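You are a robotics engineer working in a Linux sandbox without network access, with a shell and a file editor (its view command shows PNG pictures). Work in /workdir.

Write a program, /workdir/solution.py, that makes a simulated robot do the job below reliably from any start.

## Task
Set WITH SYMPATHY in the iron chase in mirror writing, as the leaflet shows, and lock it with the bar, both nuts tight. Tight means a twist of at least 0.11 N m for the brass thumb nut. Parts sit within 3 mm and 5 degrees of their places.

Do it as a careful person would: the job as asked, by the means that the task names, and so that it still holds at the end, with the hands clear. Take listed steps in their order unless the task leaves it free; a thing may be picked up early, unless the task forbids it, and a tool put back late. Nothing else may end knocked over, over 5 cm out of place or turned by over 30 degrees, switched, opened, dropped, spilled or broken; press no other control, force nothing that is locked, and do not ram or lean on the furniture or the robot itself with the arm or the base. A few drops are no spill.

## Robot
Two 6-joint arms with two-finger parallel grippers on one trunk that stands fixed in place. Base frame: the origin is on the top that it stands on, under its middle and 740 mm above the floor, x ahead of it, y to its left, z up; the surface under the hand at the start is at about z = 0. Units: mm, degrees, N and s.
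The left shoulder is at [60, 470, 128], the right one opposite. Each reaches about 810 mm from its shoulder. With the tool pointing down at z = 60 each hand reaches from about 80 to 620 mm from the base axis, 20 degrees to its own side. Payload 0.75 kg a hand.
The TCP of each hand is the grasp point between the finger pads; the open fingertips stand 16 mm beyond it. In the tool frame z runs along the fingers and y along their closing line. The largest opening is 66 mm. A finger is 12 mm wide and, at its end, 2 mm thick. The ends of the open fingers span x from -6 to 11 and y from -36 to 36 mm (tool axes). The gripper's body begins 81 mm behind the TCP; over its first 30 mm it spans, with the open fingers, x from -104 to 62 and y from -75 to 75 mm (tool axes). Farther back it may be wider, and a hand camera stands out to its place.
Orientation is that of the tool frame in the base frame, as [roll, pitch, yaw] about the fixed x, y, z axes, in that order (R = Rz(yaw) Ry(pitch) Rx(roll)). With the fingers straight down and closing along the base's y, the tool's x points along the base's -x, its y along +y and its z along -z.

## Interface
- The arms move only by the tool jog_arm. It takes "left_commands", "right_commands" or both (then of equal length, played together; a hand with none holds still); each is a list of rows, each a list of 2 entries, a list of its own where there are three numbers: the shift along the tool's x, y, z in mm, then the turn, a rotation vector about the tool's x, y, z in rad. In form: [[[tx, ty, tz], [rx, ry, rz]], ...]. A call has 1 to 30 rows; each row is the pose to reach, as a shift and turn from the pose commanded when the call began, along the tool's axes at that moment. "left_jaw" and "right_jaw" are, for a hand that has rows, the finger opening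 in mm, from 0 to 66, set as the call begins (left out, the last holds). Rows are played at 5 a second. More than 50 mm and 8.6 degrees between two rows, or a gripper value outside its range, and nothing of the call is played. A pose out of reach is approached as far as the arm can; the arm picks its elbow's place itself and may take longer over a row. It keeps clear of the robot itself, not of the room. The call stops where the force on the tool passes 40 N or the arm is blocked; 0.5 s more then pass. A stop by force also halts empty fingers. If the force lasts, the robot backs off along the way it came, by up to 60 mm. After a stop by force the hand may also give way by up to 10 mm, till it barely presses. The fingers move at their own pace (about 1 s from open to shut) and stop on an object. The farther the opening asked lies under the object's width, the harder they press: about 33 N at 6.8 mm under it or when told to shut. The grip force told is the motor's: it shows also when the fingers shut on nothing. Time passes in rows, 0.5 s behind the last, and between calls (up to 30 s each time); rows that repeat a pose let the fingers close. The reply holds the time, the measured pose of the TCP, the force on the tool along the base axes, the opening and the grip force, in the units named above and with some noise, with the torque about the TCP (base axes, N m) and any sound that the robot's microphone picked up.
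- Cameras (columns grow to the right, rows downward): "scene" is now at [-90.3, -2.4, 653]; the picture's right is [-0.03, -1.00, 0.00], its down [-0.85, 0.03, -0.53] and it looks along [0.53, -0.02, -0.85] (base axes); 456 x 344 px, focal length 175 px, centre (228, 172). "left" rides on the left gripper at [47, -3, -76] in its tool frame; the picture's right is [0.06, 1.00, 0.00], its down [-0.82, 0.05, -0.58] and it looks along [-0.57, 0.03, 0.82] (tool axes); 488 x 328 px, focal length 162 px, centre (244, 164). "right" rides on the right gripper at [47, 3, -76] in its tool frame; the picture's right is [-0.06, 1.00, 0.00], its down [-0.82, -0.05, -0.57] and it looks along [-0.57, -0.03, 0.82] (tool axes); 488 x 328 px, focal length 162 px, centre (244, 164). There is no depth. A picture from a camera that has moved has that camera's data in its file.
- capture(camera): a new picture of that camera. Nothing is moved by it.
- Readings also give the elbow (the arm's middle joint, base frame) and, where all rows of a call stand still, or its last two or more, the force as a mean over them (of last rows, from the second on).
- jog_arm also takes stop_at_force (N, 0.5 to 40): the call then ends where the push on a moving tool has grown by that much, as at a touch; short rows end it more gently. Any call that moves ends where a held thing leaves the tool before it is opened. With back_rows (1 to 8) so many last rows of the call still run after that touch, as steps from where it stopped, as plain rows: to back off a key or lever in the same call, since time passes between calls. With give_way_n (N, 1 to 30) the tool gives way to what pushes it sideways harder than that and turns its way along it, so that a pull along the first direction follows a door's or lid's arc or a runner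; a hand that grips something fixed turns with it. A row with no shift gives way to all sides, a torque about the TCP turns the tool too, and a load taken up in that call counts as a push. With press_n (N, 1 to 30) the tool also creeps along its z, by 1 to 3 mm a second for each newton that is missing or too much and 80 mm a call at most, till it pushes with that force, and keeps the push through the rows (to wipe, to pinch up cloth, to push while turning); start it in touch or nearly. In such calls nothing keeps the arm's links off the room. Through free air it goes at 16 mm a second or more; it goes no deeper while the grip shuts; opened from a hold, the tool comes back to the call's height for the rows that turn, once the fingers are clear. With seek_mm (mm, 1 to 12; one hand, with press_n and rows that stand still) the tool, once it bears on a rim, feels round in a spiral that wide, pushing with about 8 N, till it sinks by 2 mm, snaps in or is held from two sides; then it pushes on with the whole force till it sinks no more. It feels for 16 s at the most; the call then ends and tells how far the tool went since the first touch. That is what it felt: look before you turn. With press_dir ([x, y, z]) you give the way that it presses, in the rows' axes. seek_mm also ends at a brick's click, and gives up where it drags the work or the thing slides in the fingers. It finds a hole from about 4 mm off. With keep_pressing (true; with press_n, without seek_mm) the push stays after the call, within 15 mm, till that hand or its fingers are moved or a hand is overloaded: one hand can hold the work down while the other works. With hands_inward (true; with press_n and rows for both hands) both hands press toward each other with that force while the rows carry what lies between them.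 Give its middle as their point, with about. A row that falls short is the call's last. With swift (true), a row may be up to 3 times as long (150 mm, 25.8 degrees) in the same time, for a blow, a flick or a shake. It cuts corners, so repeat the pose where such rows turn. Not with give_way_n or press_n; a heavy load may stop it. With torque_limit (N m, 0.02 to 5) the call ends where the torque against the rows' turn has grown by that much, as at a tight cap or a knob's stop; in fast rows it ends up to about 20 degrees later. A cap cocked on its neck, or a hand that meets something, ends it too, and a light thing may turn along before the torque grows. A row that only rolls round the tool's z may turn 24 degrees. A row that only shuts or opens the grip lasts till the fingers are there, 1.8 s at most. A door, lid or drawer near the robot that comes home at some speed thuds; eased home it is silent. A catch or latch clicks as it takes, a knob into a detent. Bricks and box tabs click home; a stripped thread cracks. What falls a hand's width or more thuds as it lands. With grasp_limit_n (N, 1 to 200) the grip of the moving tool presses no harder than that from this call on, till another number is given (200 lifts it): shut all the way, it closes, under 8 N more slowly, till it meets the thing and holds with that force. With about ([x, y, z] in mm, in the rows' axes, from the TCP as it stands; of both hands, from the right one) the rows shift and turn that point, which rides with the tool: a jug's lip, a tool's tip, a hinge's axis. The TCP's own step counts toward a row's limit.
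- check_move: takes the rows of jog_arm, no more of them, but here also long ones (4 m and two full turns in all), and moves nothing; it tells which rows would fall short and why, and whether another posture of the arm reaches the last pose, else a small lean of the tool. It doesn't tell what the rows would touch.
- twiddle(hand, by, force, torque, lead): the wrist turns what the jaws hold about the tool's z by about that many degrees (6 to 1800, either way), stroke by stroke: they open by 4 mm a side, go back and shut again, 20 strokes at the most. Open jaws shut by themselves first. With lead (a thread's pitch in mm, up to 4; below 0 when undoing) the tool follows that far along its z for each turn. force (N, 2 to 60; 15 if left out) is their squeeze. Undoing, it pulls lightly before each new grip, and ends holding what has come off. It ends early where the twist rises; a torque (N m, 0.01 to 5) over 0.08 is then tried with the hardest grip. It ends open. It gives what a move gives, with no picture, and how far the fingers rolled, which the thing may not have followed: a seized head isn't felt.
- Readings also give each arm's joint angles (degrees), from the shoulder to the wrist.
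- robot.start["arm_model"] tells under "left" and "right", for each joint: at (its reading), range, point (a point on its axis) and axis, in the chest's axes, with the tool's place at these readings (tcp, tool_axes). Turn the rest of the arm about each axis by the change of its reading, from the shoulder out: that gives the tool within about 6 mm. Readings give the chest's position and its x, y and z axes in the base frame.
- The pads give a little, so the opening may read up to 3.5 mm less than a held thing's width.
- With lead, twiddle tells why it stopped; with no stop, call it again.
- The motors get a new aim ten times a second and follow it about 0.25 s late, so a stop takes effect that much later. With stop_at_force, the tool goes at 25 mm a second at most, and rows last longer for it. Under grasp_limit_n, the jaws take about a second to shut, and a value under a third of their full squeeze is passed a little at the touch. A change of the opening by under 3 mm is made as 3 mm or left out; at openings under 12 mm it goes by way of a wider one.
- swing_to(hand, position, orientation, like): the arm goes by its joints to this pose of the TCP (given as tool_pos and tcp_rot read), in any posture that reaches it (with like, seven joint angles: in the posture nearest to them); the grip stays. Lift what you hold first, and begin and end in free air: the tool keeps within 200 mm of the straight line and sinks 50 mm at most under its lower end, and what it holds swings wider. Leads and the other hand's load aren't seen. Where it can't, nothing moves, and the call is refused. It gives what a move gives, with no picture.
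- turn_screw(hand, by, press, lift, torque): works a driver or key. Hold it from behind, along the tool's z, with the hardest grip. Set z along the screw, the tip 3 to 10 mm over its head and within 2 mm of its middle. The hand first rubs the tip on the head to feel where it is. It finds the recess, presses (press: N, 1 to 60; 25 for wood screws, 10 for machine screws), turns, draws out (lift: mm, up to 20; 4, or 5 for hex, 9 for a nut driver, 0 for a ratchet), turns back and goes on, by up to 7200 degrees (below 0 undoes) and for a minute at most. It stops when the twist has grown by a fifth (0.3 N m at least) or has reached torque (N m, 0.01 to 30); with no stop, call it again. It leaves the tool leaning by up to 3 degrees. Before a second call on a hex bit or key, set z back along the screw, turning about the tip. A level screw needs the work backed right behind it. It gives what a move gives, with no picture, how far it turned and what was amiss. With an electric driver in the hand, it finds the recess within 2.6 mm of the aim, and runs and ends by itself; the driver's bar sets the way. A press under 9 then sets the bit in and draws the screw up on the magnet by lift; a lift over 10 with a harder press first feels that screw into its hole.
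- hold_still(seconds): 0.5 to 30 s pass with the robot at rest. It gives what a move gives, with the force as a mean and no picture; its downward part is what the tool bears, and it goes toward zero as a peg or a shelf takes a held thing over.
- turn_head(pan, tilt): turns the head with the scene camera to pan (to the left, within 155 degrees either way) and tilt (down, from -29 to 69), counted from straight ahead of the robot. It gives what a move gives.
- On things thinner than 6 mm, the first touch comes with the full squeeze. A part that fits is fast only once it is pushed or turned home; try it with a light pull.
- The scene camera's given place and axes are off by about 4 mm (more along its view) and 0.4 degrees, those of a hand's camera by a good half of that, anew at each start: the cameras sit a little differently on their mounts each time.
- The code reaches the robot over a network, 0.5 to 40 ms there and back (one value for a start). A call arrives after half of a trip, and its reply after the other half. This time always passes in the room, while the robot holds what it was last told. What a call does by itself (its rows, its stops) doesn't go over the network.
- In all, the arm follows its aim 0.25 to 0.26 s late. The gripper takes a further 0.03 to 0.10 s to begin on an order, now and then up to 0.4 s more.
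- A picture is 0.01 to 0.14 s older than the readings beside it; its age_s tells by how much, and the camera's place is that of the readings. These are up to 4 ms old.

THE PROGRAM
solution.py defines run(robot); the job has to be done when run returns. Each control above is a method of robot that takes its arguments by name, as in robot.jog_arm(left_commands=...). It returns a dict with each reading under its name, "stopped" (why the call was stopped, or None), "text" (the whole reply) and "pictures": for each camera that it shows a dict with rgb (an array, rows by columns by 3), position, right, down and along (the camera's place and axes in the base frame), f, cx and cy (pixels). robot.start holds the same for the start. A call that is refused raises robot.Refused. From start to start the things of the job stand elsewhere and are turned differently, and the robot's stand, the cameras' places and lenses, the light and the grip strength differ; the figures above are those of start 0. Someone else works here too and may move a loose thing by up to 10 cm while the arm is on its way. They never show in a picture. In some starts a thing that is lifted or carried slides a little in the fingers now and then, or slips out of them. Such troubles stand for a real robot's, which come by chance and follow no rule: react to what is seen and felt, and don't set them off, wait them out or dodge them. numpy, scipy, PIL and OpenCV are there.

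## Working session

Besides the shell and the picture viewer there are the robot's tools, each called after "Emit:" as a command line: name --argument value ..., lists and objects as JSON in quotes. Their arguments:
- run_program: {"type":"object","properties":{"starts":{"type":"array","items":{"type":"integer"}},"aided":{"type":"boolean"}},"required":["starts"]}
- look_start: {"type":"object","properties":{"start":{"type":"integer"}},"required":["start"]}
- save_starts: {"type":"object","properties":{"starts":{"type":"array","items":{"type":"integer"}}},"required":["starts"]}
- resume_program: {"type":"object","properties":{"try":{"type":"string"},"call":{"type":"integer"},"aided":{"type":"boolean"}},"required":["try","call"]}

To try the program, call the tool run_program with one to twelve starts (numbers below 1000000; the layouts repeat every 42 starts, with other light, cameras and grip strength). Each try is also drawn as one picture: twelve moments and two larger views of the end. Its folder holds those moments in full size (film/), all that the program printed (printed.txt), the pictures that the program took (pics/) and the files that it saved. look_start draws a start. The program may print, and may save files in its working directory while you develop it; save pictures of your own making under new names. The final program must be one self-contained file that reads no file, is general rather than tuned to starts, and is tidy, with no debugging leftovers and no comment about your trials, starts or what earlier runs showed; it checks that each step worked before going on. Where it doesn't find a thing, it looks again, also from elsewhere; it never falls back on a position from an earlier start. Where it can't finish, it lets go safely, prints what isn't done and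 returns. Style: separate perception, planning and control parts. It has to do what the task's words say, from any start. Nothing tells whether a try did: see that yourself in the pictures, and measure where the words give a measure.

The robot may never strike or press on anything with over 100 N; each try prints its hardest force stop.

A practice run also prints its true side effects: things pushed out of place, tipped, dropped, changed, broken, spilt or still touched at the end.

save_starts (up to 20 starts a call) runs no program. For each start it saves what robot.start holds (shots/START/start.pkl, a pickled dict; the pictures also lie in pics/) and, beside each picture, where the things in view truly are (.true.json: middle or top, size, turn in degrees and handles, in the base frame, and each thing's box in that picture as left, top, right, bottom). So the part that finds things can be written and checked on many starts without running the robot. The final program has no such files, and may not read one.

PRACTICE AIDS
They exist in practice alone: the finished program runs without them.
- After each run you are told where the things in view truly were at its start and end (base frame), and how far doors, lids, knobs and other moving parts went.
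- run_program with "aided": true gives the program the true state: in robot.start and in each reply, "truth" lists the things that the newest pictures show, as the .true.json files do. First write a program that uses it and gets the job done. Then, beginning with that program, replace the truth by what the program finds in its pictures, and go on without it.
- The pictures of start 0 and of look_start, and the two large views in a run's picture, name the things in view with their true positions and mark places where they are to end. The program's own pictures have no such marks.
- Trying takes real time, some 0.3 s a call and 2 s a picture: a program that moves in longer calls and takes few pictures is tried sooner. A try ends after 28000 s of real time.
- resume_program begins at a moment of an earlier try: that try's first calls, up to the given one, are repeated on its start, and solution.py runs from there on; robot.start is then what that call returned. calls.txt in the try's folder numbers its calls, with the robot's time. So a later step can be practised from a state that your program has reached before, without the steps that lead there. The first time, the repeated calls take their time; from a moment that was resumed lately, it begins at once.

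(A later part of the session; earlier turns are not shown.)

```bash
cd /workdir; cat src/40*
```

```text
# ======================================================================================================
# Perception: the parts
# ======================================================================================================

RANDOM = np.random.default_rng(0)
FLAT = (3, 3, 1e-3, 1e-5, 1e-5, 0.15)
CUBE_TURNS = Rotation.create_group('O').as_matrix().round()


def screened(eye, points, solids):
    """Which of the points lie behind one of the solids, seen from the eye."""
    if not len(solids) or not len(points):
        return np.zeros(len(points), bool)
    frames, halves = np.array([frame for frame, _ in solids]), np.array([half - 0.6 for _, half in solids])[:, None]
    start = (eye - frames[:, None, :3, 3]) @ frames[:, :3, :3]
    pace = 1 / ((points - eye) @ frames[:, :3, :3] + 1e-9)
    first, second = (-halves - start) * pace, (halves - start) * pace
    enter, leave = np.minimum(first, second).max(-1), np.maximum(first, second).min(-1)
    return ((enter < leave) & (enter < 1) & (leave > 0)).any(0)


def views_of(views, points, count):
    """The views that show most of these points, and show them largest."""
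    merit = [(view.labels_at(points) != HIDDEN).mean() / np.linalg.norm(points.mean(0) - view.frame[:3, 3]) ** 2
             for view in views]
    return [views[index] for index in np.argsort(merit)[::-1][:count] if merit[index] > 1 / 600 ** 2]


def visible_edges(view, edges, frame, solids):
    toward = unit(apply(inverse(frame), view.frame[:3, 3]) - edges[:, :3])
    facing = np.minimum((edges[:, 6:9] * toward).sum(1), (edges[:, 9:12] * toward).sum(1))
    edges = edges[facing > edges[:, 18]]
    points = apply(frame, edges[:, :3])
    return edges[(view.labels_at(points) != HIDDEN) & ~screened(view.frame[:3, 3], points, solids)]


def find_edges(view, edges, frame, reach):
    """Searches across each edge's image. Returns the normals, the offsets found, their clarity and weight."""
    points = apply(frame, edges[:, :3])
    pixels = view.project(points)
    along = 10 * (view.project(points + 0.1 * edges[:, 3:6] @ frame[:3, :3].T) - pixels)
    outward = view.project(points + 0.1 * edges[:, 12:15] @ frame[:3, :3].T) - pixels
    tangent = unit(along)
    normal = tangent[:, ::-1] * (1, -1)
    normal *= np.where((normal * outward).sum(1, keepdims=True) < 0, -1, 1)
    offsets = np.arange(-reach - 1.5, reach + 1.6, 0.5)
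    profile = 0
    for aside in (-0.8, 0, 0.8):
        at = ((pixels + aside * tangent - 0.5)[:, None] + normal[:, None] * offsets[:, None]).astype(np.float32)
        profile = profile + cv2.remap(view.rgb, at, None, cv2.INTER_CUBIC, borderMode=cv2.BORDER_REPLICATE) / 3
    step = (profile[:, :-4] - profile[:, 4:]) * view.balance
    size = np.linalg.norm(step, axis=-1)
    clarity = size / np.sqrt(profile[:, 2:-2].mean(-1) + 20)
    peak = (size[:, 1:-1] >= size[:, :-2]) & (size[:, 1:-1] > size[:, 2:])
    tinted = (step[:, 1:-1] * edges[:, None, 15:18]).sum(-1) >= -0.03 * size[:, 1:-1]
    merit = np.sqrt(clarity[:, 1:-1]) * peak * tinted / (1 + (offsets[3:-3] / reach) ** 2)
    each, best = np.arange(len(edges)), merit.argmax(1) + 1
    before, top, after = (size[each, best + k] for k in (-1, 0, 1))
    found = offsets[best + 2] + 0.25 * np.clip((after - before) / np.maximum(2 * top - before - after, 1e-6), -1, 1)
    clarity = np.clip(clarity[each, best] / 1.2, 0, 1) ** 2 * (merit.max(1) > 0)
    return normal, (pixels * normal).sum(1) + found, clarity, np.minimum(np.linalg.norm(along, axis=1) / 3, 1)


def fit_edges(part, views, solids, reaches, spread=(5, 5, 5, 0.2, 0.2, 0.2), axes=np.eye(3)):
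    """Moves a part till its edges lie on those in the views; spread tells how far, along and about the axes."""
    start, axes = part.frame, np.kron(np.eye(2), axes)
    prior = axes @ np.diag(np.array(spread, float) ** -2) @ axes.T
    own = part.solids() if len(part.shape.boxes) > 1 else []
    shown = [(view, visible_edges(view, part.shape.edges, start, solids + own)) for view in views]
    shown = [(view, edges) for view, edges in shown if len(edges)]
    part.match = part.gain = part.support = 0.0
    if not shown:
        return part
    local = np.vstack([edges[:, :3] for _, edges in shown])
    cameras = np.concatenate([np.tile(view.frame, (len(edges), 1, 1)) for view, edges in shown])
    lenses = np.vstack([np.tile(view.lens, (len(edges), 1)) for view, edges in shown])
    for reach in reaches:
        normal, target, clarity, weight = map(np.concatenate, zip(*[
            find_edges(view, edges, part.frame, reach) for view, edges in shown]))
        plane = np.c_[normal * lenses[:, :1], (normal * lenses[:, 1:]).sum(1) - target]
        plane = np.einsum('nij,nj->ni', cameras[:, :3, :3], plane)
        for width in (reach / 2, reach / 3, reach / 4):
            points = apply(part.frame, local)
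            sight = points - cameras[:, :3, 3]
            slope = plane / (sight * cameras[:, :3, 2]).sum(1, keepdims=True)
            error, slope = (slope * sight).sum(1), np.c_[slope, np.cross(points - part.centre, slope)]
            trust = weight * clarity / (1 + (error / width) ** 2) ** 2
            information = slope.T @ (slope * trust[:, None])
            pull = prior @ difference(start, part.frame) - slope.T @ (trust * error)
            part.frame = nudged(part.frame, np.linalg.solve(information + prior, pull))
    matched = weight * clarity / (1 + (error / 0.7) ** 4)
    part.support, part.information = weight.sum(), information
    part.match, part.gain = matched.sum() / (part.support + 3), matched.sum() - 0.4 * part.support
    return part


def box_rotations(boxes):
    tilts = Rotation.from_rotvec(np.c_[boxes[:, 4:6], np.zeros(len(boxes))])
    return (tilts * Rotation.from_rotvec(boxes[:, 3:4] * UP)).as_matrix()


class Silhouettes:
    """Rates boxes (x, y, foot, yaw, two tilts, half size) by the area of one colour that their images cover."""

    SIGNS = lattice(*[(-1, 1)] * 3)
    # Each face's corners, in the order in which they run round it as seen from outside.
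    FACES = np.array([[0, 1, 3, 2], [0, 4, 5, 1], [0, 2, 6, 4], [4, 6, 7, 5], [2, 3, 7, 6], [1, 5, 7, 3]])
    EDGES = np.array([pair for pair in itertools.combinations(range(8), 2) if pair[0] ^ pair[1] in (1, 2, 4)])

    def __init__(self, views, worth, place):
        self.views, self.sums = views, []
        for view in views:
            sums = np.cumsum(cv2.GaussianBlur(np.float32(worth)[view.labels], (0, 0), 1), axis=1)
            sums -= sums[:, int(np.clip(view.project(place)[0], 0, sums.shape[1] - 1)), None]
            sight = place - view.frame[:3, 3]
            self.sums.append(sums * np.float32(150 * (sight @ view.frame[:3, 2]) ** 3 / (sight @ sight) / view.lens[0] ** 2))
        rounds = [set(zip(face, np.roll(face, -1))) for face in self.FACES]
        self.sense = np.array([[((b, a) in sides) - ((a, b) in sides) for a, b in self.EDGES] for sides in rounds])

    def rate(self, boxes):
        rotations, halves = box_rotations(boxes), boxes[:, 6:]
        centres = boxes[:, :3] + (np.abs(rotations[:, 2]) * halves).sum(1, keepdims=True) * UP
        corners = centres[:, None] + (self.SIGNS * halves[:, None]) @ rotations.transpose(0, 2, 1)
        count = 6 if halves.max() < 30 else 16
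        places, total = ((np.arange(count) + 0.5) / count)[:, None], 0
        for view, sums in zip(self.views, self.sums):
            eye = np.einsum('nj,nji->ni', view.frame[:3, 3] - centres, rotations)
            outline = np.c_[eye < -halves, eye > halves] @ self.sense
            pixels = view.project(corners)
            start, run = pixels[:, self.EDGES[:, 0]], pixels[:, self.EDGES[:, 1]] - pixels[:, self.EDGES[:, 0]]
            at = np.clip(start[:, :, None] + run[:, :, None] * places - (1, 0.5), -9, 999).astype(np.float32)
            values = cv2.remap(sums, at.reshape(len(boxes), -1, 2), None, cv2.INTER_LINEAR, borderMode=cv2.BORDER_REPLICATE)
            area = (values.reshape(len(boxes), 12, count).mean(2) * run[..., 1] * outline).sum(1)
            total = total + area * (((corners - view.frame[:3, 3]) @ view.frame[:3, 2]).min(1) > 20)
        return total / len(self.views)

    def search(self, boxes, spread, penalty=lambda boxes: 0, rounds=14):
        for index in range(rounds + 1):
            best = boxes[np.argsort(penalty(boxes) - self.rate(boxes))[:10]]
            steps = RANDOM.normal(size=(110, 9)) * (RANDOM.random((110, 9)) < 0.6) * spread * 0.84 ** index
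            boxes = np.vstack([best, best[RANDOM.integers(len(best), size=110)] + steps])
        box = best[:1]
        rotation, half = box_rotations(box)[0], box[0, 6:]
        return pose(rotation, box[0, :3] + np.abs(rotation[2]) @ half * UP), half


def block_misfit(boxes):
    """How far the sizes of boxes are from that of any block."""
    halves = boxes[:, 6:][:, list(itertools.permutations(range(3)))]
    return 4 * ((halves - np.clip(halves, (5.8, 14.9, 10.5), (22.2, 14.9, 11))) ** 2).sum(2).min(1)


def ink_on_face(views, frame, solids):
    """How much of each square millimetre of a block's glyph face looks inked, and how well it is seen."""
    points = apply(frame, lattice(np.arange(48) - 23.5, np.arange(32) - 15.5, [BLOCK_HEIGHT / 2 - 1]))
    ink, weight = np.zeros((2, len(points)))
    for view in views:
        sight = view.frame[:3, 3] - apply(frame, UP * BLOCK_HEIGHT / 2)
        facing = unit(sight) @ frame[:3, 2]
        if facing > 0.25:
            seen = np.nonzero(view.labels_at(points) == WOOD)[0]
            seen = seen[~screened(view.frame[:3, 3], points[seen], solids)]
            sharpness = (facing * 150 / np.linalg.norm(sight)) ** 2
            ink[seen] += sharpness * np.clip(1 - view.labels_at(points[seen], view.yellow) / 42, 0, 1)
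            weight[seen] += sharpness
    return ink / (weight + 1e-9), weight / (weight + 0.3)


def read_block(views, frame, half, solids, count=4):
    """The likeliest blocks to fill a box, by its size and the glyph seen on one of its faces."""
    ranked = []
    for rotation in CUBE_TURNS:
        size, turned = np.abs(rotation.T @ half), frame @ pose(rotation)
        misfits = {shape: 3 * ((size - shape.half + 0.8 * UP) ** 2).sum() for shape in BLOCKS.values()}
        if min(misfits.values()) < 45:
            turned = turned @ shift(z=0.8)
            ink, weight = ink_on_face(views, turned, solids)
            ranked += [(misfit - weight @ (shape.ink * (2 * ink - shape.ink)) + 0.01 * lean(turned), shape, turned)
                       for shape, misfit in misfits.items()]
    return [Part(shape, turned) for _, shape, turned in sorted(ranked, key=lambda entry: entry[0])[:count]]


def occupancy(views, points, colours):
    """For each point, the share of its views that show each of the colours there, and how many views it has."""
    votes, seen = np.zeros((len(colours), len(points))), np.zeros(len(points))
    for view in views:
        sight = view.frame[:3, 3] - points
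        steep = np.nonzero(sight[:, 2] > 0.5 * np.linalg.norm(sight, axis=1))[0]
        labels = view.labels_at(points[steep])
        seen[steep] += labels != HIDDEN
        votes[:, steep] += labels == np.array(colours)[:, None]
    return votes / np.maximum(seen, 1), seen


def footprint_fits(cells, half, pitch):
    """For each cell, how well a part's footprint there fits the occupied cells, and at which yaw."""
    reach = int(np.hypot(*half[:2]) / pitch) + 3
    offsets = lattice(*[np.arange(-reach, reach + 1) * pitch] * 2)
    yaws = np.arange(0, np.pi, 4 * DEG) if half.max() > 30 else [0]
    fits = []
    for yaw in yaws:
        beyond = (np.abs(offsets @ rz(yaw)[:2, :2]) - half[:2]).max(1).reshape(2 * reach + 1, -1)
        inside, around = beyond <= 0, (beyond > 4) & (beyond < 12)
        kernel = inside / inside.sum() - (0.7 if half.max() > 30 else 0.3) * around / around.sum()
        fits.append(cv2.filter2D(cells, -1, np.float32(kernel), borderType=cv2.BORDER_CONSTANT))
    return np.max(fits, 0), np.array(yaws)[np.argmax(fits, 0)]


class Bench:
    """The parts as last seen."""

    PITCH = 4.0
    WORTH = {WOOD: (0, -1, -1, -1, 1, -0.3), BRASS: (0, -0.6, -1, -1, -0.2, 1), STEEL: (0, -1, 0, 1, 0, 0)}

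    def __init__(self):
        self.parts = []

    def of(self, shape):
        return [part for part in self.parts if part.shape is shape]

    @property
    def chase(self):
        return self.of(CHASE)[0]

    def solids(self, centre, radius, but=None):
        near = [part for part in self.parts if part is not but
                and np.linalg.norm(part.centre - centre) < radius + np.linalg.norm(part.shape.half)]
        return [MAT_SOLID] + [solid for part in near for solid in part.solids()]

    def around(self, part, but=None):
        return self.solids(part.centre, np.linalg.norm(part.shape.half) + 25, but or part)

    def level(self, places, chase=True):
        """The height of the table, the mat or the chase's floor at these places."""
        height = MAT_TOP * (np.abs(places[..., :2]) < MAT_HALF + 1).all(-1)
        for part in self.of(CHASE) * chase:
            inside = (np.abs((places[..., :2] - part.centre[:2]) @ part.frame[:2, :2]) < CHASE_HALF[:2]).all(-1)
            height = np.where(inside, part.centre[2] + CHASE_FLOOR, height)
        return height

    def _laid_flat(self, shape, frame):
        """The part lying on the face that is nearly down in this pose; None if there is no such face."""
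        axis = np.abs(frame[2, :3]).argmax()
        upright = frame[:3, axis] * np.sign(frame[2, axis])
        gap = self.level(frame[:3, 3], shape is not CHASE) + shape.half[axis] - frame[2, 3]
        if np.delete(np.abs(frame[2, :3]) * shape.half, axis).max() > 3 or abs(gap) > 5:
            return None
        return Part(shape, nudged(frame, np.r_[gap * UP, np.cross(upright, UP)]))

    def fit(self, part, views, reaches=(4, 2.5, 1.5), but=None):
        """Fits a part to the views: lying flat if it seems to, else freely."""
        solids, start = self.around(part, but), part.frame
        fit_edges(part, views, solids, reaches, (3, 3, 1.5, 0.04, 0.04, 0.2) if part.flat else (4, 4, 4, 0.2, 0.2, 0.2))
        if part.shape in (STRIP, BAR):
            rolls = [part.frame @ pose(ry(angle * DEG)) for angle in range(0, 360, 90 if part.shape is STRIP else 180)]
            part.frame = min(rolls, key=lean)
        part.flat, part.views = False, views
        for frame, near in ((part.frame, (2, 1.5)), (start, reaches)):
            flat = None if part.flat else self._laid_flat(part.shape, frame)
            if flat and fit_edges(flat, views, solids, near, FLAT).match > 0.85 * part.match:
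                part.frame, part.match, part.gain, part.flat = flat.frame, flat.match, flat.gain, True
        part.sure = part.match > 0.55 and (part.sure or part.shape.name not in BLOCKS)
        return part

    def track(self, part, view):
        """Fits a part to a new view, starting from where it was. Returns how far off that was, None if it's gone."""
        spread = FLAT if part.flat else (2.5, 2.5, 1.2, 0.05, 0.05, 0.1)
        found = fit_edges(Part(part.shape, part.frame), [view], self.around(part), (4, 2.5, 1.5), spread)
        self.last = found  #dev
        if found.match < np.clip(0.6 * part.match, 0.38, 0.5):
            return None
        moved = np.linalg.norm(found.corners - part.corners, axis=1).max()
        part.frame, part.views = found.frame, part.views[-7:] * int(moved < 2.5) + [view]
        return moved

    def read_again(self, part):
        """Reads a block anew from its views. True if it is the same block, lying the same way."""
        found = self.best_block(part.views, part.frame, part.shape.half, part)
        if found is None:
            return True
        same = found.shape is part.shape and any(
            np.linalg.norm(difference(found.frame @ turned, part.frame)[3:]) < 0.5 for turned in symmetries(part.shape))
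        say('    read', same, desc(found))  #dev
        if not same and found.gain > fit_edges(Part(part.shape, part.frame), part.views, self.around(part), (1.5,)).gain:
            self.parts[self.parts.index(part)] = found
            return False
        part.sure = found.sure and same
        return True

    def move(self, part, frame):
        """Gives a part a new pose; the chase takes along what is set in it."""
        for other in self.parts if part.shape is CHASE else ():
            if other.set:
                other.frame = frame @ inverse(part.frame) @ other.frame
        part.frame = frame

    def best_block(self, views, frame, half, but=None):
        solids = self.solids(frame[:3, 3], 50, but)
        choices = [self.fit(choice, views, but=but) for choice in read_block(views, frame, half, solids)]
        if not choices:
            return None
        block = max(choices, key=lambda part: part.gain)
        (ink, weight), glyph = ink_on_face(views, block.frame, solids), block.shape.ink
        block.sure = block.match > 0.55 and weight @ (glyph * (2 * ink - glyph)) > 0.5 * glyph @ glyph
        return block

    def find_block(self, views, place):
        silhouettes = Silhouettes(views, self.WORTH[WOOD], place)
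        boxes = np.r_[place[:2], self.level(place), 0, 0, 0, 13, 13, 12] + RANDOM.uniform(-1, 1, (400, 9)) * (
            7, 7, 0, np.pi / 4, 0, 0, 7, 7, 4)
        spread = np.array([3, 3, 0, 0.2, 0, 0, 2, 2, 2])
        found = [self.best_block(views, *silhouettes.search(boxes, spread, block_misfit))]
        for _ in range(2):
            if found[-1] is None or found[-1].match < 0.6:
                boxes[:, 2:6] = RANDOM.uniform(-1, 1, (400, 4)) * (8, np.pi, 0.6, 0.6) + (5, 0, 0, 0)
                spread[2:6] = 3, 0.25, 0.25, 0.25
                found.append(self.best_block(views, *silhouettes.search(boxes, spread, block_misfit, 20)))
        return max(filter(None, found), key=lambda part: part.gain, default=None)

    def _find_other(self, shape, views, place, yaw):
        box = np.r_[place[:2], self.level(place, shape is not CHASE), yaw, 0, 0, shape.half]
        spread = np.array([3, 3, 0, 0.03, 0, 0, 0, 0, 0])
        if shape is NUT:
            box[2], box[6:] = box[2] + 12, (10, 10, 4.5)
        frame, _ = Silhouettes(views, self.WORTH[shape.colour], place).search(box[None], spread, rounds=8)
        if shape is NUT:
            frame = shift(*frame[:2, 3], box[2] - 12 + NUT_HALF[2])
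        frames = [frame, frame @ pose(rz(np.pi))][:2 if shape is CHASE else 1]
        return max((self.fit(Part(shape, frame), views) for frame in frames), key=lambda part: part.gain)

    def has_room(self, part):
        """Whether a part can be there: it neither floats nor lies in another."""
        others = [other for other in self.parts if other is not part]
        inside = any((np.abs(apply(inverse(other.frame), part.centre)) < other.shape.half + 3).all()
                     for other in others if other.shape is not CHASE)
        return not inside and clearance(part.frame, load_points(part.shape, np.eye(4)), self.around(part)) < 7

    def discover(self, views, low, high):
        """Adds the parts that the views show between two corners and that aren't known yet."""
        axes = [np.arange(a, b, self.PITCH) for a, b in zip(low, high)]
        places, size = lattice(*axes, [0.0]), [len(axis) for axis in axes]
        colours, ground = (STEEL, WOOD, BRASS), self.level(places, False)[:, None]
        shares = [occupancy(views, places + (ground + height) * UP, colours) for height in (5, 12, 19)]
        maps = np.max([np.clip(share * 2 - 1, 0, 1) * np.minimum(seen / 2, 1) for share, seen in shares], 0)
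        on_leaflet = (np.abs(apply(inverse(LEAFLET_SOLID[0]), places + 12 * UP)) < LEAFLET_SOLID[1]).all(1)
        maps = dict(zip(colours, np.float32(maps * ~on_leaflet)))

        def covered(part, margin):
            local = apply(inverse(part.frame), places + part.centre[2] * UP)
            return (np.abs(local) < part.shape.half + margin).all(1)

        for shape, count in ((CHASE, 1), (BAR, 1), (NUT, 2), (STRIP, 2), (None, 14)):
            cells = maps[shape.colour if shape else WOOD]
            for part in self.parts:
                cells[covered(part, 5) & (part.shape is not CHASE or shape is BAR)] = 0
            fits, yaws = footprint_fits(cells.reshape(size), shape.half if shape else np.ones(3) * 8, self.PITCH)
            fits, yaws = fits.ravel(), yaws.ravel()
            for _ in range(count + 4 if shape else 30):
                index = fits.argmax()
                if fits[index] < 0.35 or shape and len(self.of(shape)) >= count:
                    break
                place = places[index] + (ground[index] + 12) * UP
                outline = apply(pose(rz(yaws[index]), place), (shape or NUT).corners)
                chosen = views_of(views, np.vstack([outline, place]), 7)
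                part = chosen and (self._find_other(shape, chosen, place, yaws[index]) if shape
                                   else self.find_block(chosen, place))
                fits[np.linalg.norm(places - places[index], axis=1) < (30 if shape else 12)] = 0
                say('   seed', shape and shape.name, place, part and desc(part))  #dev
                if part and part.match > 0.35 and self.has_room(part):
                    self.parts.append(part)
                    fits[covered(part, 7)] = 0
```

```bash
cd /workdir; cat src/60*
```

```text
SAFE_HEIGHT = 60.0
PUSH_OPENING, NUT_OPENING = 56, 35
NEVER = np.inf
NUT_HOLD = pose(ry(np.pi), (3.3, 0, NUT_HALF[2] - 15 + TIP[2]))
Grasp = collections.namedtuple('Grasp', 'hold width cost')
Pick = collections.namedtuple('Pick', 'cost arm grasp opening')
Move = collections.namedtuple('Move', 'cost part pick target rest')


def box_points(low, high, spacing, radius):
    """Points on a box's surface, each with the room that it needs."""
    points = lattice(*[np.linspace(a, b, int(np.ceil((b - a) / spacing)) + 1) for a, b in zip(low, high)])
    points = points[(np.isclose(points, low) | np.isclose(points, high)).any(1)]
    return np.c_[points, np.full(len(points), radius)]


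@functools.lru_cache
def hand_points(opening):
    """The fingers at an opening, and the rail, camera, bracket and wrist behind them, in tool axes."""
    half = opening / 2
    finger = [box_points((-1.25 - 0.36 * back, half + 0.1 * back, TIP[2] - back),
                         (8.85 + 0.3 * back, half + 2 + 0.45 * back, TIP[2] - back + 1e-3), 4 + back / 4, back / 25)
              for back in (0, 3, 6, 10, 15, 20, 26, 33, 41, 50, 62)]
    finger = np.vstack(finger + [box_points((-28, half + 8, -81), (29, half + 40, -47), 20, 4)])
    body = [((-25, -77, -110), (25, 77, -81)), ((25, -25, -100), (65, 25, -76)),
            ((-110, -30, -150), (-55, 30, -102)), ((-40, -50, -220), (40, 50, -110))]
    return np.vstack([finger, finger * (1, -1, 1, 1)] + [box_points(low, high, 22, 6) for low, high in body])


def load_points(shape, held):
    points = box_points(-shape.half, shape.half, 12, 0)
    return np.c_[apply(held, points[:, :3]), points[:, 3]]


def clearance(tool, points, solids):
    """The least room between points that ride on the tool and the table or one of the solids."""
    places = apply(tool, points[:, :3])
    least, low, high = (places[:, 2] - points[:, 3]).min(), places.min(0) - 20, places.max(0) + 20
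    for frame, half in solids:
        extent = np.abs(frame[:3, :3]) @ half
        if (frame[:3, 3] + extent > low).all() and (frame[:3, 3] - extent < high).all():
            beyond = np.abs((places - frame[:3, 3]) @ frame[:3, :3]) - half
            least = min(least, (np.linalg.norm(np.maximum(beyond, 0), axis=1) - points[:, 3]).min())
    return least


def grasp_at(tip, closing, approach, width, cost):
    return Grasp(pose(np.c_[np.cross(closing, approach), closing, approach], tip) @ shift(*-TIP), width, cost)


def shallow_grasps(shape, axis, top, depth, pitches):
    """Grasps from above whose fingertips reach just so deep, as the chase's walls allow no more."""
    return [grasp_at((top - depth + 5 * abs(np.sin(pitch))) * UP, sign * np.eye(3)[axis],
                     turn(pitch * np.eye(3)[axis]) @ -UP, 2 * shape.half[axis], (pitch / (25 * DEG)) ** 2)
            for pitch in np.array(pitches) * DEG for sign in (-1, 1)]


def slid(grasps, distances):
    return [Grasp(shift(y=distance) @ hold, width, cost + abs(distance) / 20)
            for distance in distances for hold, width, cost in grasps]


@functools.lru_cache
def setting_grasps(shape):
    """The grasps in which a part can be put in its place."""
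    if shape is NUT:
        return [Grasp(yaw @ NUT_HOLD, 2 * NUT_HALF[0], 0) for yaw in symmetries(NUT)]
    if shape is BAR:
        return shallow_grasps(shape, 0, shape.half[2], 9, (0, -12, 12, -24, 24))
    if shape is STRIP:
        return slid(shallow_grasps(shape, 0, shape.half[2], 6, (0, -12, 12, -24, 24)), (0, -22, 22))
    return shallow_grasps(shape, 1, shape.half[2] - GLYPH_HEIGHT, 6.3, (0, -10, 10, -20, 20, -30, 30))


@functools.lru_cache
def carrying_grasps(shape):
    """Grasps through a part's middle from all round it."""
    if shape is NUT:
        closings, tip = [(rz(yaw)[:, 0], 2 * NUT_HALF[0], 0) for yaw in np.arange(0, 180, 30) * DEG], 3 * UP
    else:
        axes = (0, 2) if shape in (STRIP, BAR) else (0, 1, 2)
        closings, tip = [(np.eye(3)[axis], 2 * shape.half[axis], axis == 2) for axis in axes], -UP
    grasps = [grasp_at(tip, sign * closing, turn(angle * closing) @ (np.eye(3)[0] if closing[2] else -UP), width, cost)
              for closing, width, cost in closings for sign in (-1, 1) for angle in np.arange(0, 360, 10) * DEG]
    return slid(grasps, (0, -35, 35, -70, 70)) if shape is STRIP else grasps


def backed_off(tools, height=SAFE_HEIGHT + 18):
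    """The poses from which the tool comes in along its fingers, and from which its camera sees the goal."""
    tips = tools[..., 2, 3] + tools[..., 2, :3] @ TIP
    result = np.array(tools)
    result[..., :3, 3] -= tools[..., :3, 2] * 48
    result[..., 2, 3] += np.maximum(height - tips + 48 * tools[..., 2, 2], 0)
    return result


class Planner:
    """Chooses grasps, resting places, ways and viewpoints that the arms reach and that touch nothing."""

    def __init__(self, bench, arms, base):
        self.bench, self.arms, self.base = bench, arms, base
        self.failures = []
        self.fixtures = [MAT_SOLID, LEAFLET_SOLID, (base @ shift(z=300), np.array([50, 50, 300]))]
        self.fixtures += [(shift(47, y, MAT_TOP + 4), np.array([3.5, 3.5, 4])) for y in (-152, 152)]
        for arm in arms:
            foot = base @ shift(*arm.chain.shoulder[:2])
            self.fixtures += [(foot @ pose(rz(yaw * DEG)), np.array([101, 42, 16])) for yaw in (0, 45, 90, 135)]
            self.fixtures += [(foot @ pose(rz(yaw * DEG)), np.array([58, 45, 160])) for yaw in (0, 60, 120)]

    def obstacles(self, *but):
        return self.fixtures + [solid for part in self.bench.parts if part not in but for solid in part.solids()]

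    def strain(self, arm, tools):
        """What it costs an arm to work at these poses; infinite where it can't."""
        joints = arm.solve(tools)
        slack = np.minimum(arm.chain.slack(joints), arm.chain.slack(arm.solve(backed_off(tools))))
        tilt = np.arccos(np.clip(-tools[..., 2, 2], -1, 1))
        wrist = tools[..., :2, 3] - 130 * tools[..., :2, 2]
        crowding = sum(np.exp((160 - np.linalg.norm(wrist - column[:2, 3], axis=-1)) / 30)
                       for column in (self.base, arm.calibration.shoulder))
        cost = 3 * np.exp(-np.maximum(slack, 0) / (7 * DEG)) + (tilt / (30 * DEG)) ** 2 + np.minimum(crowding, 5)
        cost = cost + (np.maximum(65 * DEG - np.nan_to_num(joints[..., 2]), 0) / (25 * DEG)) ** 2
        for failed_arm, failed in self.failures:
            if failed_arm is arm:
                apart = np.linalg.norm((tools - failed)[..., :3, :] * (40, 40, 40, 1), axis=(-2, -1))
                cost = cost + 3 * np.exp(-(apart / 25) ** 2)
        return np.where((slack > 2 * DEG) & (tilt < 52 * DEG), cost, NEVER)

    def _arc(self, arm, start, end, points):
        """Postures from one to another, lifted where the hand or its load would sink on the way."""
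        postures = np.linspace(start, end, 2 + int(np.abs(end - start)[:5].max() / (6 * DEG) + abs(end - start)[5] / (20 * DEG)))
        tools = np.array([arm.tool_at(joints) for joints in postures])
        lowest = (tools[:, 2, :3] @ points[:, :3].T).min(1) + tools[:, 2, 3]
        tools[1:-1, 2, 3] += np.maximum(min(SAFE_HEIGHT + 15, max(lowest[0], lowest[-1], SAFE_HEIGHT)) - lowest[1:-1], 0)
        return list(arm.solve(tools[1:]))

    def route(self, arm, start, goal, load=None, carried=None, before=(), after=(), room=4.0):
        """A free way from a posture to a tool pose, or None; the robot is asked about the whole trip."""
        points = hand_points(66) if load is None else np.vstack([hand_points(50), load])
        solids, end = self.obstacles(carried), arm.solve(goal)
        ends = [arm.tool_at(start), goal]
        raised = [shift(z=max(150 - tool[2, 3], 0)) @ tool for tool in ends]
        central = [shift(x=np.clip(-10 - tool[0, 3], -110, 130)) @ tool for tool in raised]
        for vias in ([], raised, central, central[:1], central[1:]):
            stops = [start] + [arm.solve(tool) for tool in vias] + [end]
            if arm.chain.slack(np.array(stops[1:])).min() <= 0:
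                continue
            path = [joints for a, b in zip(stops, stops[1:]) for joints in self._arc(arm, a, b, points)]
            if (arm.chain.slack(np.array(path)).min() > -4 * DEG
                    and all(clearance(arm.tool_at(joints), points, solids) > room for joints in path[:-1])
                    and arm.permits([*before, *path, *after])):
                return path
        return None

    def _pick(self, part, arm, grasp, cost):
        """The pick with the widest opening that leaves the fingers room, or None."""
        tool, solids = part.frame @ grasp.hold, self.obstacles(part)
        shut = clearance(tool, hand_points(round(grasp.width)), solids)
        for spare in (14, 9, 6) if shut > 1 else ():
            room = min(shut, clearance(tool, hand_points(round(grasp.width + spare)), solids))
            if room > (1 if spare == 6 else min(shut - 0.5, 2.5)):
                return Pick(cost + 3 * np.exp(-room / 1.5) + (14 - spare) / 10, arm, grasp, round(grasp.width + spare))
        return None

    def _picks(self, part, grasps, extra=None):
        tools, picks = part.frame @ np.array([grasp.hold for grasp in grasps]), []
        for arm in self.arms:
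            costs = self.strain(arm, tools) + [grasp.cost for grasp in grasps] + (extra[arm] if extra else 0)
            picks += [self._pick(part, arm, grasps[index], costs[index]) for index in np.nonzero(costs < NEVER)[0]]
        return sorted(filter(None, picks), key=lambda pick: pick.cost)

    def _workable(self, move):
        arm, hold = move.pick.arm, move.pick.grasp.hold
        take, leave = move.part.frame @ hold, move.target @ hold
        above, load = arm.solve(backed_off(take)), load_points(move.part.shape, inverse(hold))
        there = self.route(arm, arm.joints, backed_off(take), after=[arm.solve(take)])
        return there is not None and self.route(arm, above, shift(z=55) @ leave, load, move.part, there,
                                                [arm.solve(leave)]) is not None

    def _setting_costs(self, shape, goals):
        """For each arm and setting grasp, the cheapest of the goals and its cost."""
        grasps = setting_grasps(shape)
        tools = np.array(goals)[:, None] @ np.array([grasp.hold for grasp in grasps])
        free = np.array([[clearance(tool, hand_points(40), self.fixtures) > 2 for tool in row] for row in tools])
        costs = {arm: np.where(free, self.strain(arm, tools), NEVER) for arm in self.arms}
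        return grasps, {arm: cost.min(0) for arm, cost in costs.items()}, {arm: cost.argmin(0) for arm, cost in costs.items()}

    def direct(self, part, goals):
        """A move that takes a part straight to one of its goals, or None."""
        grasps, costs, best = self._setting_costs(part.shape, goals)
        for pick in self._picks(part, grasps, costs)[:8]:
            index = next(index for index, grasp in enumerate(grasps) if grasp is pick.grasp)
            move = Move(pick.cost, part, pick, goals[best[pick.arm][index]], None)
            if self._workable(move):
                return move
        return None

    def _free_spots(self, part):
        """Places on the mat with room round them, and a cost for how crowded each is."""
        spots = lattice(np.arange(-115.0, 116, 23), np.arange(-375.0, 376, 25), [MAT_TOP + 6])
        room = (MAT_HALF + 25 - np.abs(spots[:, :2])).min(1)
        for frame, half in self.obstacles(part)[1:]:
            room = np.minimum(room, np.linalg.norm(np.maximum(np.abs(apply(inverse(frame), spots)) - half, 0), axis=1))
        return spots[room > 26] * (1, 1, 0), 4 * np.exp((26 - room[room > 26]) / 14)

    def _releases(self, part, picks, stance):
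        """Ways to hold a part on or nearly on a face so that it settles there: cost, pick and its rotation."""
        half, releases = part.shape.half, []
        for pick in picks:
            closing = stance @ pick.grasp.hold[:3, 1]
            footing = 7 if part.shape is NUT else np.abs(np.cross(stance.T @ UP, pick.grasp.hold[:3, 1])) @ half
            steadiness = np.arctan2(footing, np.abs(stance[2]) @ half) - 15 * DEG
            for tilt in np.array([0, -10, 10, -20, 20] if footing < 30 else [0]) * DEG:
                rotation = turn(tilt * closing) @ stance
                slant = np.arccos(np.clip(-(rotation @ pick.grasp.hold[:3, 2])[2], -1, 1))
                if abs(tilt) <= max(steadiness, 0) and slant < 46 * DEG and abs(closing[2]) < 0.1:
                    releases.append((pick.cost + (tilt / (14 * DEG)) ** 2, slant, pick, rotation))
        return releases

    def relay(self, part, goals=None):
        """A move that lays a part down elsewhere, upright if it can be, and best where it can then be set."""
        picks = self._picks(part, carrying_grasps(part.shape))
        spots, crowding = self._free_spots(part)
        yaws = np.arange(0, 360, 30) * DEG
        places = np.array([pose(rz(yaw), spot + MAT_TOP * UP) for spot in spots for yaw in yaws])
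        ways = np.linalg.norm(places[:, :3, 3] - part.centre, axis=1)
        worth = np.repeat(crowding, len(yaws)) + ways / 400 + 2 * (ways < 30)
        if goals:
            grasps, costs, _ = self._setting_costs(part.shape, goals)
            tools = places[:, None] @ shift(z=part.shape.half[2]) @ np.array([grasp.hold for grasp in grasps])
            onward = [self.strain(arm, tools) + costs[arm] + [grasp.cost for grasp in grasps] for arm in self.arms]
            worth += np.minimum(np.min(onward, (0, 2)), 15) + np.linalg.norm(places[:, :3, 3] - goals[0][:3, 3], axis=1) / 400
        stances = [np.eye(3)] + [turned(angle) for turned in (ry, rx) for angle in (np.pi / 2, -np.pi / 2)] + [rx(np.pi)]
        for stance in stances[:1] if part.shape is STRIP else stances:
            choices, rest = [], pose(stance, np.abs(stance[2]) @ part.shape.half * UP)
            for cost, _, pick, rotation in self._releases(part, picks, stance):
                release = pose(rotation, np.abs(rotation[2]) @ part.shape.half * UP)
                if part.shape is NUT and stance[2, 2] > 0.9:
                    release[2, 3] -= 5.8 * np.sin(lean(release))
                total = cost + worth + self.strain(pick.arm, places @ release @ pick.grasp.hold)
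                choices += [(total[index], pick, places[index], release) for index in np.argsort(total)[:12]]
            solids, asked = self.obstacles(part), 0
            for cost, pick, place, release in sorted(choices, key=lambda choice: choice[0])[:400]:
                move = Move(cost, part, pick, place @ release, place @ rest)
                load = load_points(part.shape, np.eye(4))
                if (cost < NEVER and asked < 12
                        and clearance(move.target @ pick.grasp.hold, hand_points(round(pick.grasp.width + 10)), solids) > 1.5
                        and clearance(shift(z=3) @ move.target, load, solids[1:]) > 8):
                    asked += 1
                    if self._workable(move):
                        return move
        return None

    def make_room(self, part):
        """A move that takes away a loose neighbour of a part that can't be gripped."""
        points = load_points(part.shape, np.eye(4))
        gaps = {other: clearance(shift(z=50) @ part.frame, points, [(shift(z=50) @ frame, half) for frame, half in other.solids()])
                for other in self.bench.parts if other is not part and not other.set and other.shape is not CHASE}
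        near = sorted((other for other in gaps if gaps[other] < 20), key=gaps.get)
        return next(filter(None, map(self.relay, near[:3])), None)

    def next_move(self, parts, goals):
        """The next move toward having one of the parts at a goal: straight there, by way of the mat, or of a neighbour."""
        for plan in (lambda part: self.direct(part, goals), lambda part: self.relay(part, goals), self.make_room):
            moves = list(filter(None, map(plan, parts)))
            if moves:
                return min(moves, key=lambda move: move.cost)
        return None

    def push(self, slot):
        """The arm and the tool pose at which open fingers just touch a strip that lies in its place."""
        tools, tips = [], hand_points(PUSH_OPENING)[:, :3]
        for tilt in np.array([-10, 0, 10, 20]) * DEG:
            tool = pose(tool_down(0, tilt), (0, 0, 6 - STRIP_HALF[2])) @ shift(*-TIP)
            low = apply(tool, tips)[apply(tool, tips)[:, 2] < STRIP_HALF[2] + 1]
            tools.append(self.bench.chase.frame @ slot.frame @ shift(-low[:, 0].max() - STRIP_HALF[0] - ROUNDING) @ tool)
        return self.easiest(tools)

    def easiest(self, tools):
        """The arm and the one of these tool poses that suit each other best."""
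        choices = [(cost + arm.parked + np.abs(arm.solve(tool) - arm.joints)[5] / 3, arm, tool)
                   for arm in self.arms for cost, tool in zip(self.strain(arm, np.array(tools)), tools) if cost < NEVER]
        return min(choices, key=lambda choice: choice[0])[1:] if choices else None

    def viewpoints(self, points, normals, count, heights, tilts, pitch, seen=(), arms=None):
        """Picks arms and tool poses whose pictures together show these bits of surface best."""
        reach = 1.3 * max(heights)
        axes = [np.arange(low - reach, high + reach, pitch) for low, high in zip(points.min(0)[:2], points.max(0)[:2])]
        places = lattice(*axes, heights)
        places = places[(places[:, 0] > -230) & (places[:, 0] < 140)]
        rotations = [tool_down(yaw, tilt) for yaw in np.arange(0, 360, 30) * DEG for tilt in np.array(tilts) * DEG]
        tools = np.tile(np.array([pose(rotation) for rotation in rotations]), (len(places), 1, 1))
        tools[:, :3, 3] = np.repeat(places, len(rotations), axis=0)
        arms = arms or self.arms
        strains = np.array([self.strain(arm, tools) + 0.5 * arm.parked for arm in arms])
        usable = np.nonzero(strains.min(0) < 6)[0]
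        usable = RANDOM.permutation(usable)[:int(1.2e6 / len(points))]
        tools, strain, takers = tools[usable], strains.min(0)[usable], strains.argmin(0)[usable]

        def shown(cameras):
            sight = np.float32(points)[None] - np.float32(cameras[:, None, :3, 3])
            distance = np.linalg.norm(sight, axis=-1)
            x, y, z = np.moveaxis(sight @ np.float32(cameras[:, :3, :3]), -1, 0)
            free = (np.abs(x) < 1.3 * z) & (np.abs(y) < 0.9 * z) & ((y < -0.3 * z) | (np.abs(x) < 0.22 * z + 0.25 * np.maximum(y, 0)))
            facing = np.maximum(-(sight * np.float32(normals)).sum(-1) / distance, 0)
            return free * (facing * 150 / np.maximum(distance, 130)) ** 2

        showing = shown(tools @ np.array([arm.calibration.mount for arm in arms])[takers])
        need = np.exp(-1.5 * shown(np.array([view.frame for view in seen])).sum(0)) if seen else np.ones(len(points))
        showing, chosen, solids = 1 - np.exp(-1.5 * showing), [], self.obstacles()
        for _ in range(count):
            merit = showing @ np.float32(need) * np.exp(-strain / 12)
            for index in np.argsort(-merit)[:40]:
                arm, strain[index] = arms[takers[index]], NEVER
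                if clearance(tools[index], hand_points(66), solids) > 12 and self.route(arm, arm.joints, tools[index]):
                    chosen.append((arm, tools[index]))
                    need = need * (1 - showing[index])
                    break
        return chosen
```

```bash
cd /workdir; cat src/70*
```

```text
# ======================================================================================================
# Control
# ======================================================================================================

LEVERS = np.array([25.0, 25.0, 55.0])


class Trouble(Exception):
    """A step didn't go as planned."""


class Arm:
    """Moves one arm to true poses, allowing for its calibration and its joints' sag and friction."""

    def __init__(self, robot, name, base):
        self.robot, self.name = robot, name
        start, picture = robot.start, robot.start['pictures'][name]
        self.chain = Chain(start['arm_model'][name], start['chest position'])
        self.joints, self.opening = self.chain.solve(self.chain.start), start[name + '_opening']
        self.calibration = Calibration(self.chain, base, inverse(self.chain.start) @ reported_pose(picture),
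                                       (picture['f'], picture['cx'], picture['cy']), self.joints)
        self.aim = self.joints.copy()
        self.bias = np.zeros(6)
        self.anchor = np.eye(4)
        self.reply = start
        self.in_step = self.parked = False
        self.load = self.held = None

    def tool_at(self, joints):
        return self.anchor @ self.calibration.tool(joints)

    def tool(self):
        return self.tool_at(self.joints)

    def solve(self, tool):
        return self.calibration.joints(inverse(self.anchor) @ tool)

    def _read(self, reply):
        rotation = Rotation.from_euler('xyz', reply[self.name + '_tcp_rot'], degrees=True).as_matrix()
        joints = self.chain.solve(pose(rotation, reply[self.name + '_tool_pos']))
        self.joints = self.joints if np.isnan(joints).any() else joints
        self.opening, self.reply = reply[self.name + '_opening'], reply

    def _lag(self, joints, direction):
        """Where the joints come to rest, counted from their aim, after moving in these directions."""
        load = np.sin(joints[1])
        sag = np.array([0, 0.6 + 0.65 * load, 0.52, 0, -0.04, 0])
        friction = np.array([0.13, 0.44 + 0.47 * load, 0.38, 0.13, 0.19, 0.18])
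        return (sag - direction * friction) * DEG + self.bias

    def resume_aim(self):
        """After a stop the commanded pose isn't known; this sets it anew where the arm stands."""
        aim = self.joints - self._lag(self.joints, 0)
        frame = self.chain.forward(aim)
        angles = Rotation.from_matrix(frame[:3, :3]).as_euler('xyz', degrees=True)
        try:
            self._read(self.robot.swing_to(hand=self.name, position=frame[:3, 3].tolist(), orientation=angles.tolist(),
                                           like=self.reply[self.name + '_joint angles']))
            self.aim, self.in_step = aim, True
        except self.robot.Refused:
            pass

    def _rows(self, aims):
        """The rows for these aims; their turns run on past half a circle."""
        origin, rows, last = inverse(self.chain.forward(self.aim)), [], np.zeros(3)
        for aim in aims:
            step = origin @ self.chain.forward(aim)
            vector = turn_vector(step[:3, :3])
            last = min(vector, vector - 2 * np.pi * unit(vector), key=lambda choice: np.linalg.norm(choice - last))
            rows.append([step[:3, 3].tolist(), last.tolist()])
        return {self.name + '_commands': rows}

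    def permits(self, path):
        """Asks the robot whether the hand stays well clear of its own arm on a path that folds that arm."""
        path = np.array(path)
        if (path[:, 2] + 0.35 * path[:, 4]).max() < 138 * DEG:
            return True
        some = path[np.unique(np.linspace(0, len(path) - 1, 29).round().astype(int))] + np.array([0, 0, 1.2, 0, 0, 0]) * DEG
        try:
            return "the robot's body" not in self.robot.check_move(**self._rows(some))['text']
        except self.robot.Refused:
            return True

    def play(self, aims, **options):
        """Plays a list of joint aims as rows."""
        for first in range(0, len(aims), 30):
            batch = aims[first:first + 30]
            try:
                self._read(self.robot.jog_arm(**self._rows(batch), **options))
            except self.robot.Refused as refusal:
                raise Trouble(f'a move of the {self.name} arm was refused: {refusal}')
            self.aim = batch[-1]
            if self.reply['stopped'] or 'out of reach' in self.reply['text']:
                self.aim, self.in_step = self.joints, False
                raise Trouble(f"the {self.name} arm was stopped: {self.reply['stopped'] or 'out of reach'}")

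    def follow(self, path, step=70.0, free=True, rest=0, **options):
        """Goes through the postures of a path, at most step mm a row, starting and ending gently."""
        corners = [self.joints] + list(path)
        dense = np.vstack([np.linspace(a, b, 10, endpoint=False) for a, b in zip(corners, corners[1:])] + [corners[-1]])
        frames = [self.chain.forward(joints) for joints in dense]
        gaps = np.array([difference(b, a) for a, b in zip(frames, frames[1:])])
        lengths = np.maximum(np.linalg.norm(gaps[:, :3], axis=1), 230 * np.linalg.norm(gaps[:, 3:], axis=1))
        along = np.r_[0, np.cumsum(lengths + 1e-6)]
        count = int(np.ceil(along[-1] / step + 0.8))
        speeds = np.minimum(1, np.minimum(np.arange(1, count + 1) * 0.6, np.arange(count, 0, -1) * 0.4))
        marks = np.cumsum(speeds) / speeds.sum() * along[-1]
        postures = np.array([np.interp(marks, along, column) for column in dense.T]).T
        direction, aims = np.zeros(6), []
        for before, after in zip([self.joints] + list(postures), postures):
            direction = np.clip(direction + (after - before) / (0.08 * DEG), -1, 1)
            aims.append(after - self._lag(after, direction))
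        self.play(aims + aims[-1:] * rest, swift=step > 22, **options)
        if free:
            moved = np.abs(direction) > 0.9
            self.bias += 0.3 * moved * np.clip(self.joints - postures[-1], -0.5 * DEG, 0.5 * DEG)

    def line(self, target):
        """The postures along the straight way from the tool's pose to a target."""
        start = self.tool()
        gap = difference(target, start)
        count = 1 + int(max(np.linalg.norm(gap[:3]) / 15, np.linalg.norm(gap[3:]) / (8 * DEG)))
        path = [self.solve(nudged(start, gap * i / count)) for i in range(1, count + 1)]
        if self.chain.slack(np.array(path)).min() < -6 * DEG:
            raise Trouble(f'the {self.name} arm cannot reach that far')
        return path

    def reach(self, target, step=20.0, **options):
        self.follow(self.line(target), step, **options)

    def creep(self, target, step=5.0):
        """A slow straight move that may end in touch with something."""
        self.reach(target, step, free=False, stop_at_force=22)

    def miss(self, target, give=0.0, joints=None):
        """How far the tool is from a pose; heights within give count as right."""
        gap = difference(target, self.tool_at(self.joints if joints is None else joints))
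        return max(np.hypot(np.linalg.norm(gap[:2]), max(abs(gap[2]) - give, 0)), np.linalg.norm(gap[3:] * LEVERS))

    def _correction(self, target, tolerance, give):
        """A posture near enough to a pose, if it can be by moving the wrist alone, whose joints are the finest."""
        tool, weights = self.tool(), np.r_[1, 1, 1 / (1 + give / tolerance), LEVERS]
        slopes = np.array([difference(self.tool_at(self.joints + step), tool) * weights for step in np.eye(6) * 1e-4]) / 1e-4
        for coarse in ([], [0], [2], [1], [0, 2], [0, 1], [0, 1, 2]):
            goal, used = self.joints.copy(), coarse + [3, 4, 5]
            goal[used] += np.linalg.lstsq(slopes[used].T, difference(target, tool) * weights, rcond=None)[0]
            if self.miss(target, 0.8 * give, goal) < 0.7 * tolerance:
                break
        return goal

    def settle(self, target, tolerance, give=0.5, tries=6):
        """Closes in on a near pose: joints that are well off are made to slip, the others to creep."""
        for _ in range(tries):
            if self.miss(target, give) < tolerance:
                break
            goal = self._correction(target, tolerance, give)
            push = np.clip((goal - self.joints) / (0.1 * DEG), -1, 1)
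            kick, rest = goal - self._lag(goal, push), goal - self._lag(goal, 0)
            before = self.joints  #dev
            self.play([(self.aim + kick) / 2, kick, kick, (kick + rest) / 2, rest, rest])
            self.bias += 0.3 * (np.abs(push) == 1) * np.clip(self.joints - goal, -0.3 * DEG, 0.3 * DEG)
            rep(self, f'      settle {(goal - before) / DEG} {(self.joints - before) / DEG}', target)  #dev
        return self.miss(target, give)

    def set_jaw(self, width):
        """Moves the fingers while the joints are aimed so that they neither press nor slip."""
        if not self.in_step:
            self.resume_aim()
        rest = self.joints - self._lag(self.joints, 0)
        self.play([(self.aim + rest) / 2, rest])
        self.play([rest] * 2, **{self.name + '_jaw': float(np.clip(width, 0, 66))})

    def roll_range(self):
        """How far the wrist can roll each way where it stands."""
        ends = []
        for limit in (-165 * DEG, 165 * DEG):
            paths = [np.linspace(self.joints, np.r_[self.joints[:5], angle], 20)
                     for angle in np.linspace(limit, self.joints[5], 10)]
            ends.append(next(filter(self.permits, paths), paths[-1])[-1, 5])
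        return ends

    def twist(self):
        """The torque on the wrist's roll in N m, from how far that joint trails its aim, less its friction."""
        return 0.145 * ((self.aim[5] - self.joints[5]) / DEG - 0.4)

    def look(self):
        """Takes a hand picture; where the mat places it, that also corrects the tool's pose nearby."""
        picture = self.robot.capture(camera=self.name)['pictures'][self.name]
        view = self.calibration.locate(picture, self.opening, self.load is None)
        self.joints = view.joints
        self.anchor = view.frame @ inverse(self.calibration.tool(view.joints) @ self.calibration.mount)
        if self.load:
            self.load.frame = self.tool() @ self.held
        self.robot.note('view', hand=self.name, frame=view.frame, lens=view.lens, located=view.located, kind=KIND[0], mount=self.calibration.mount, opening=self.opening)  #dev
        return view
```

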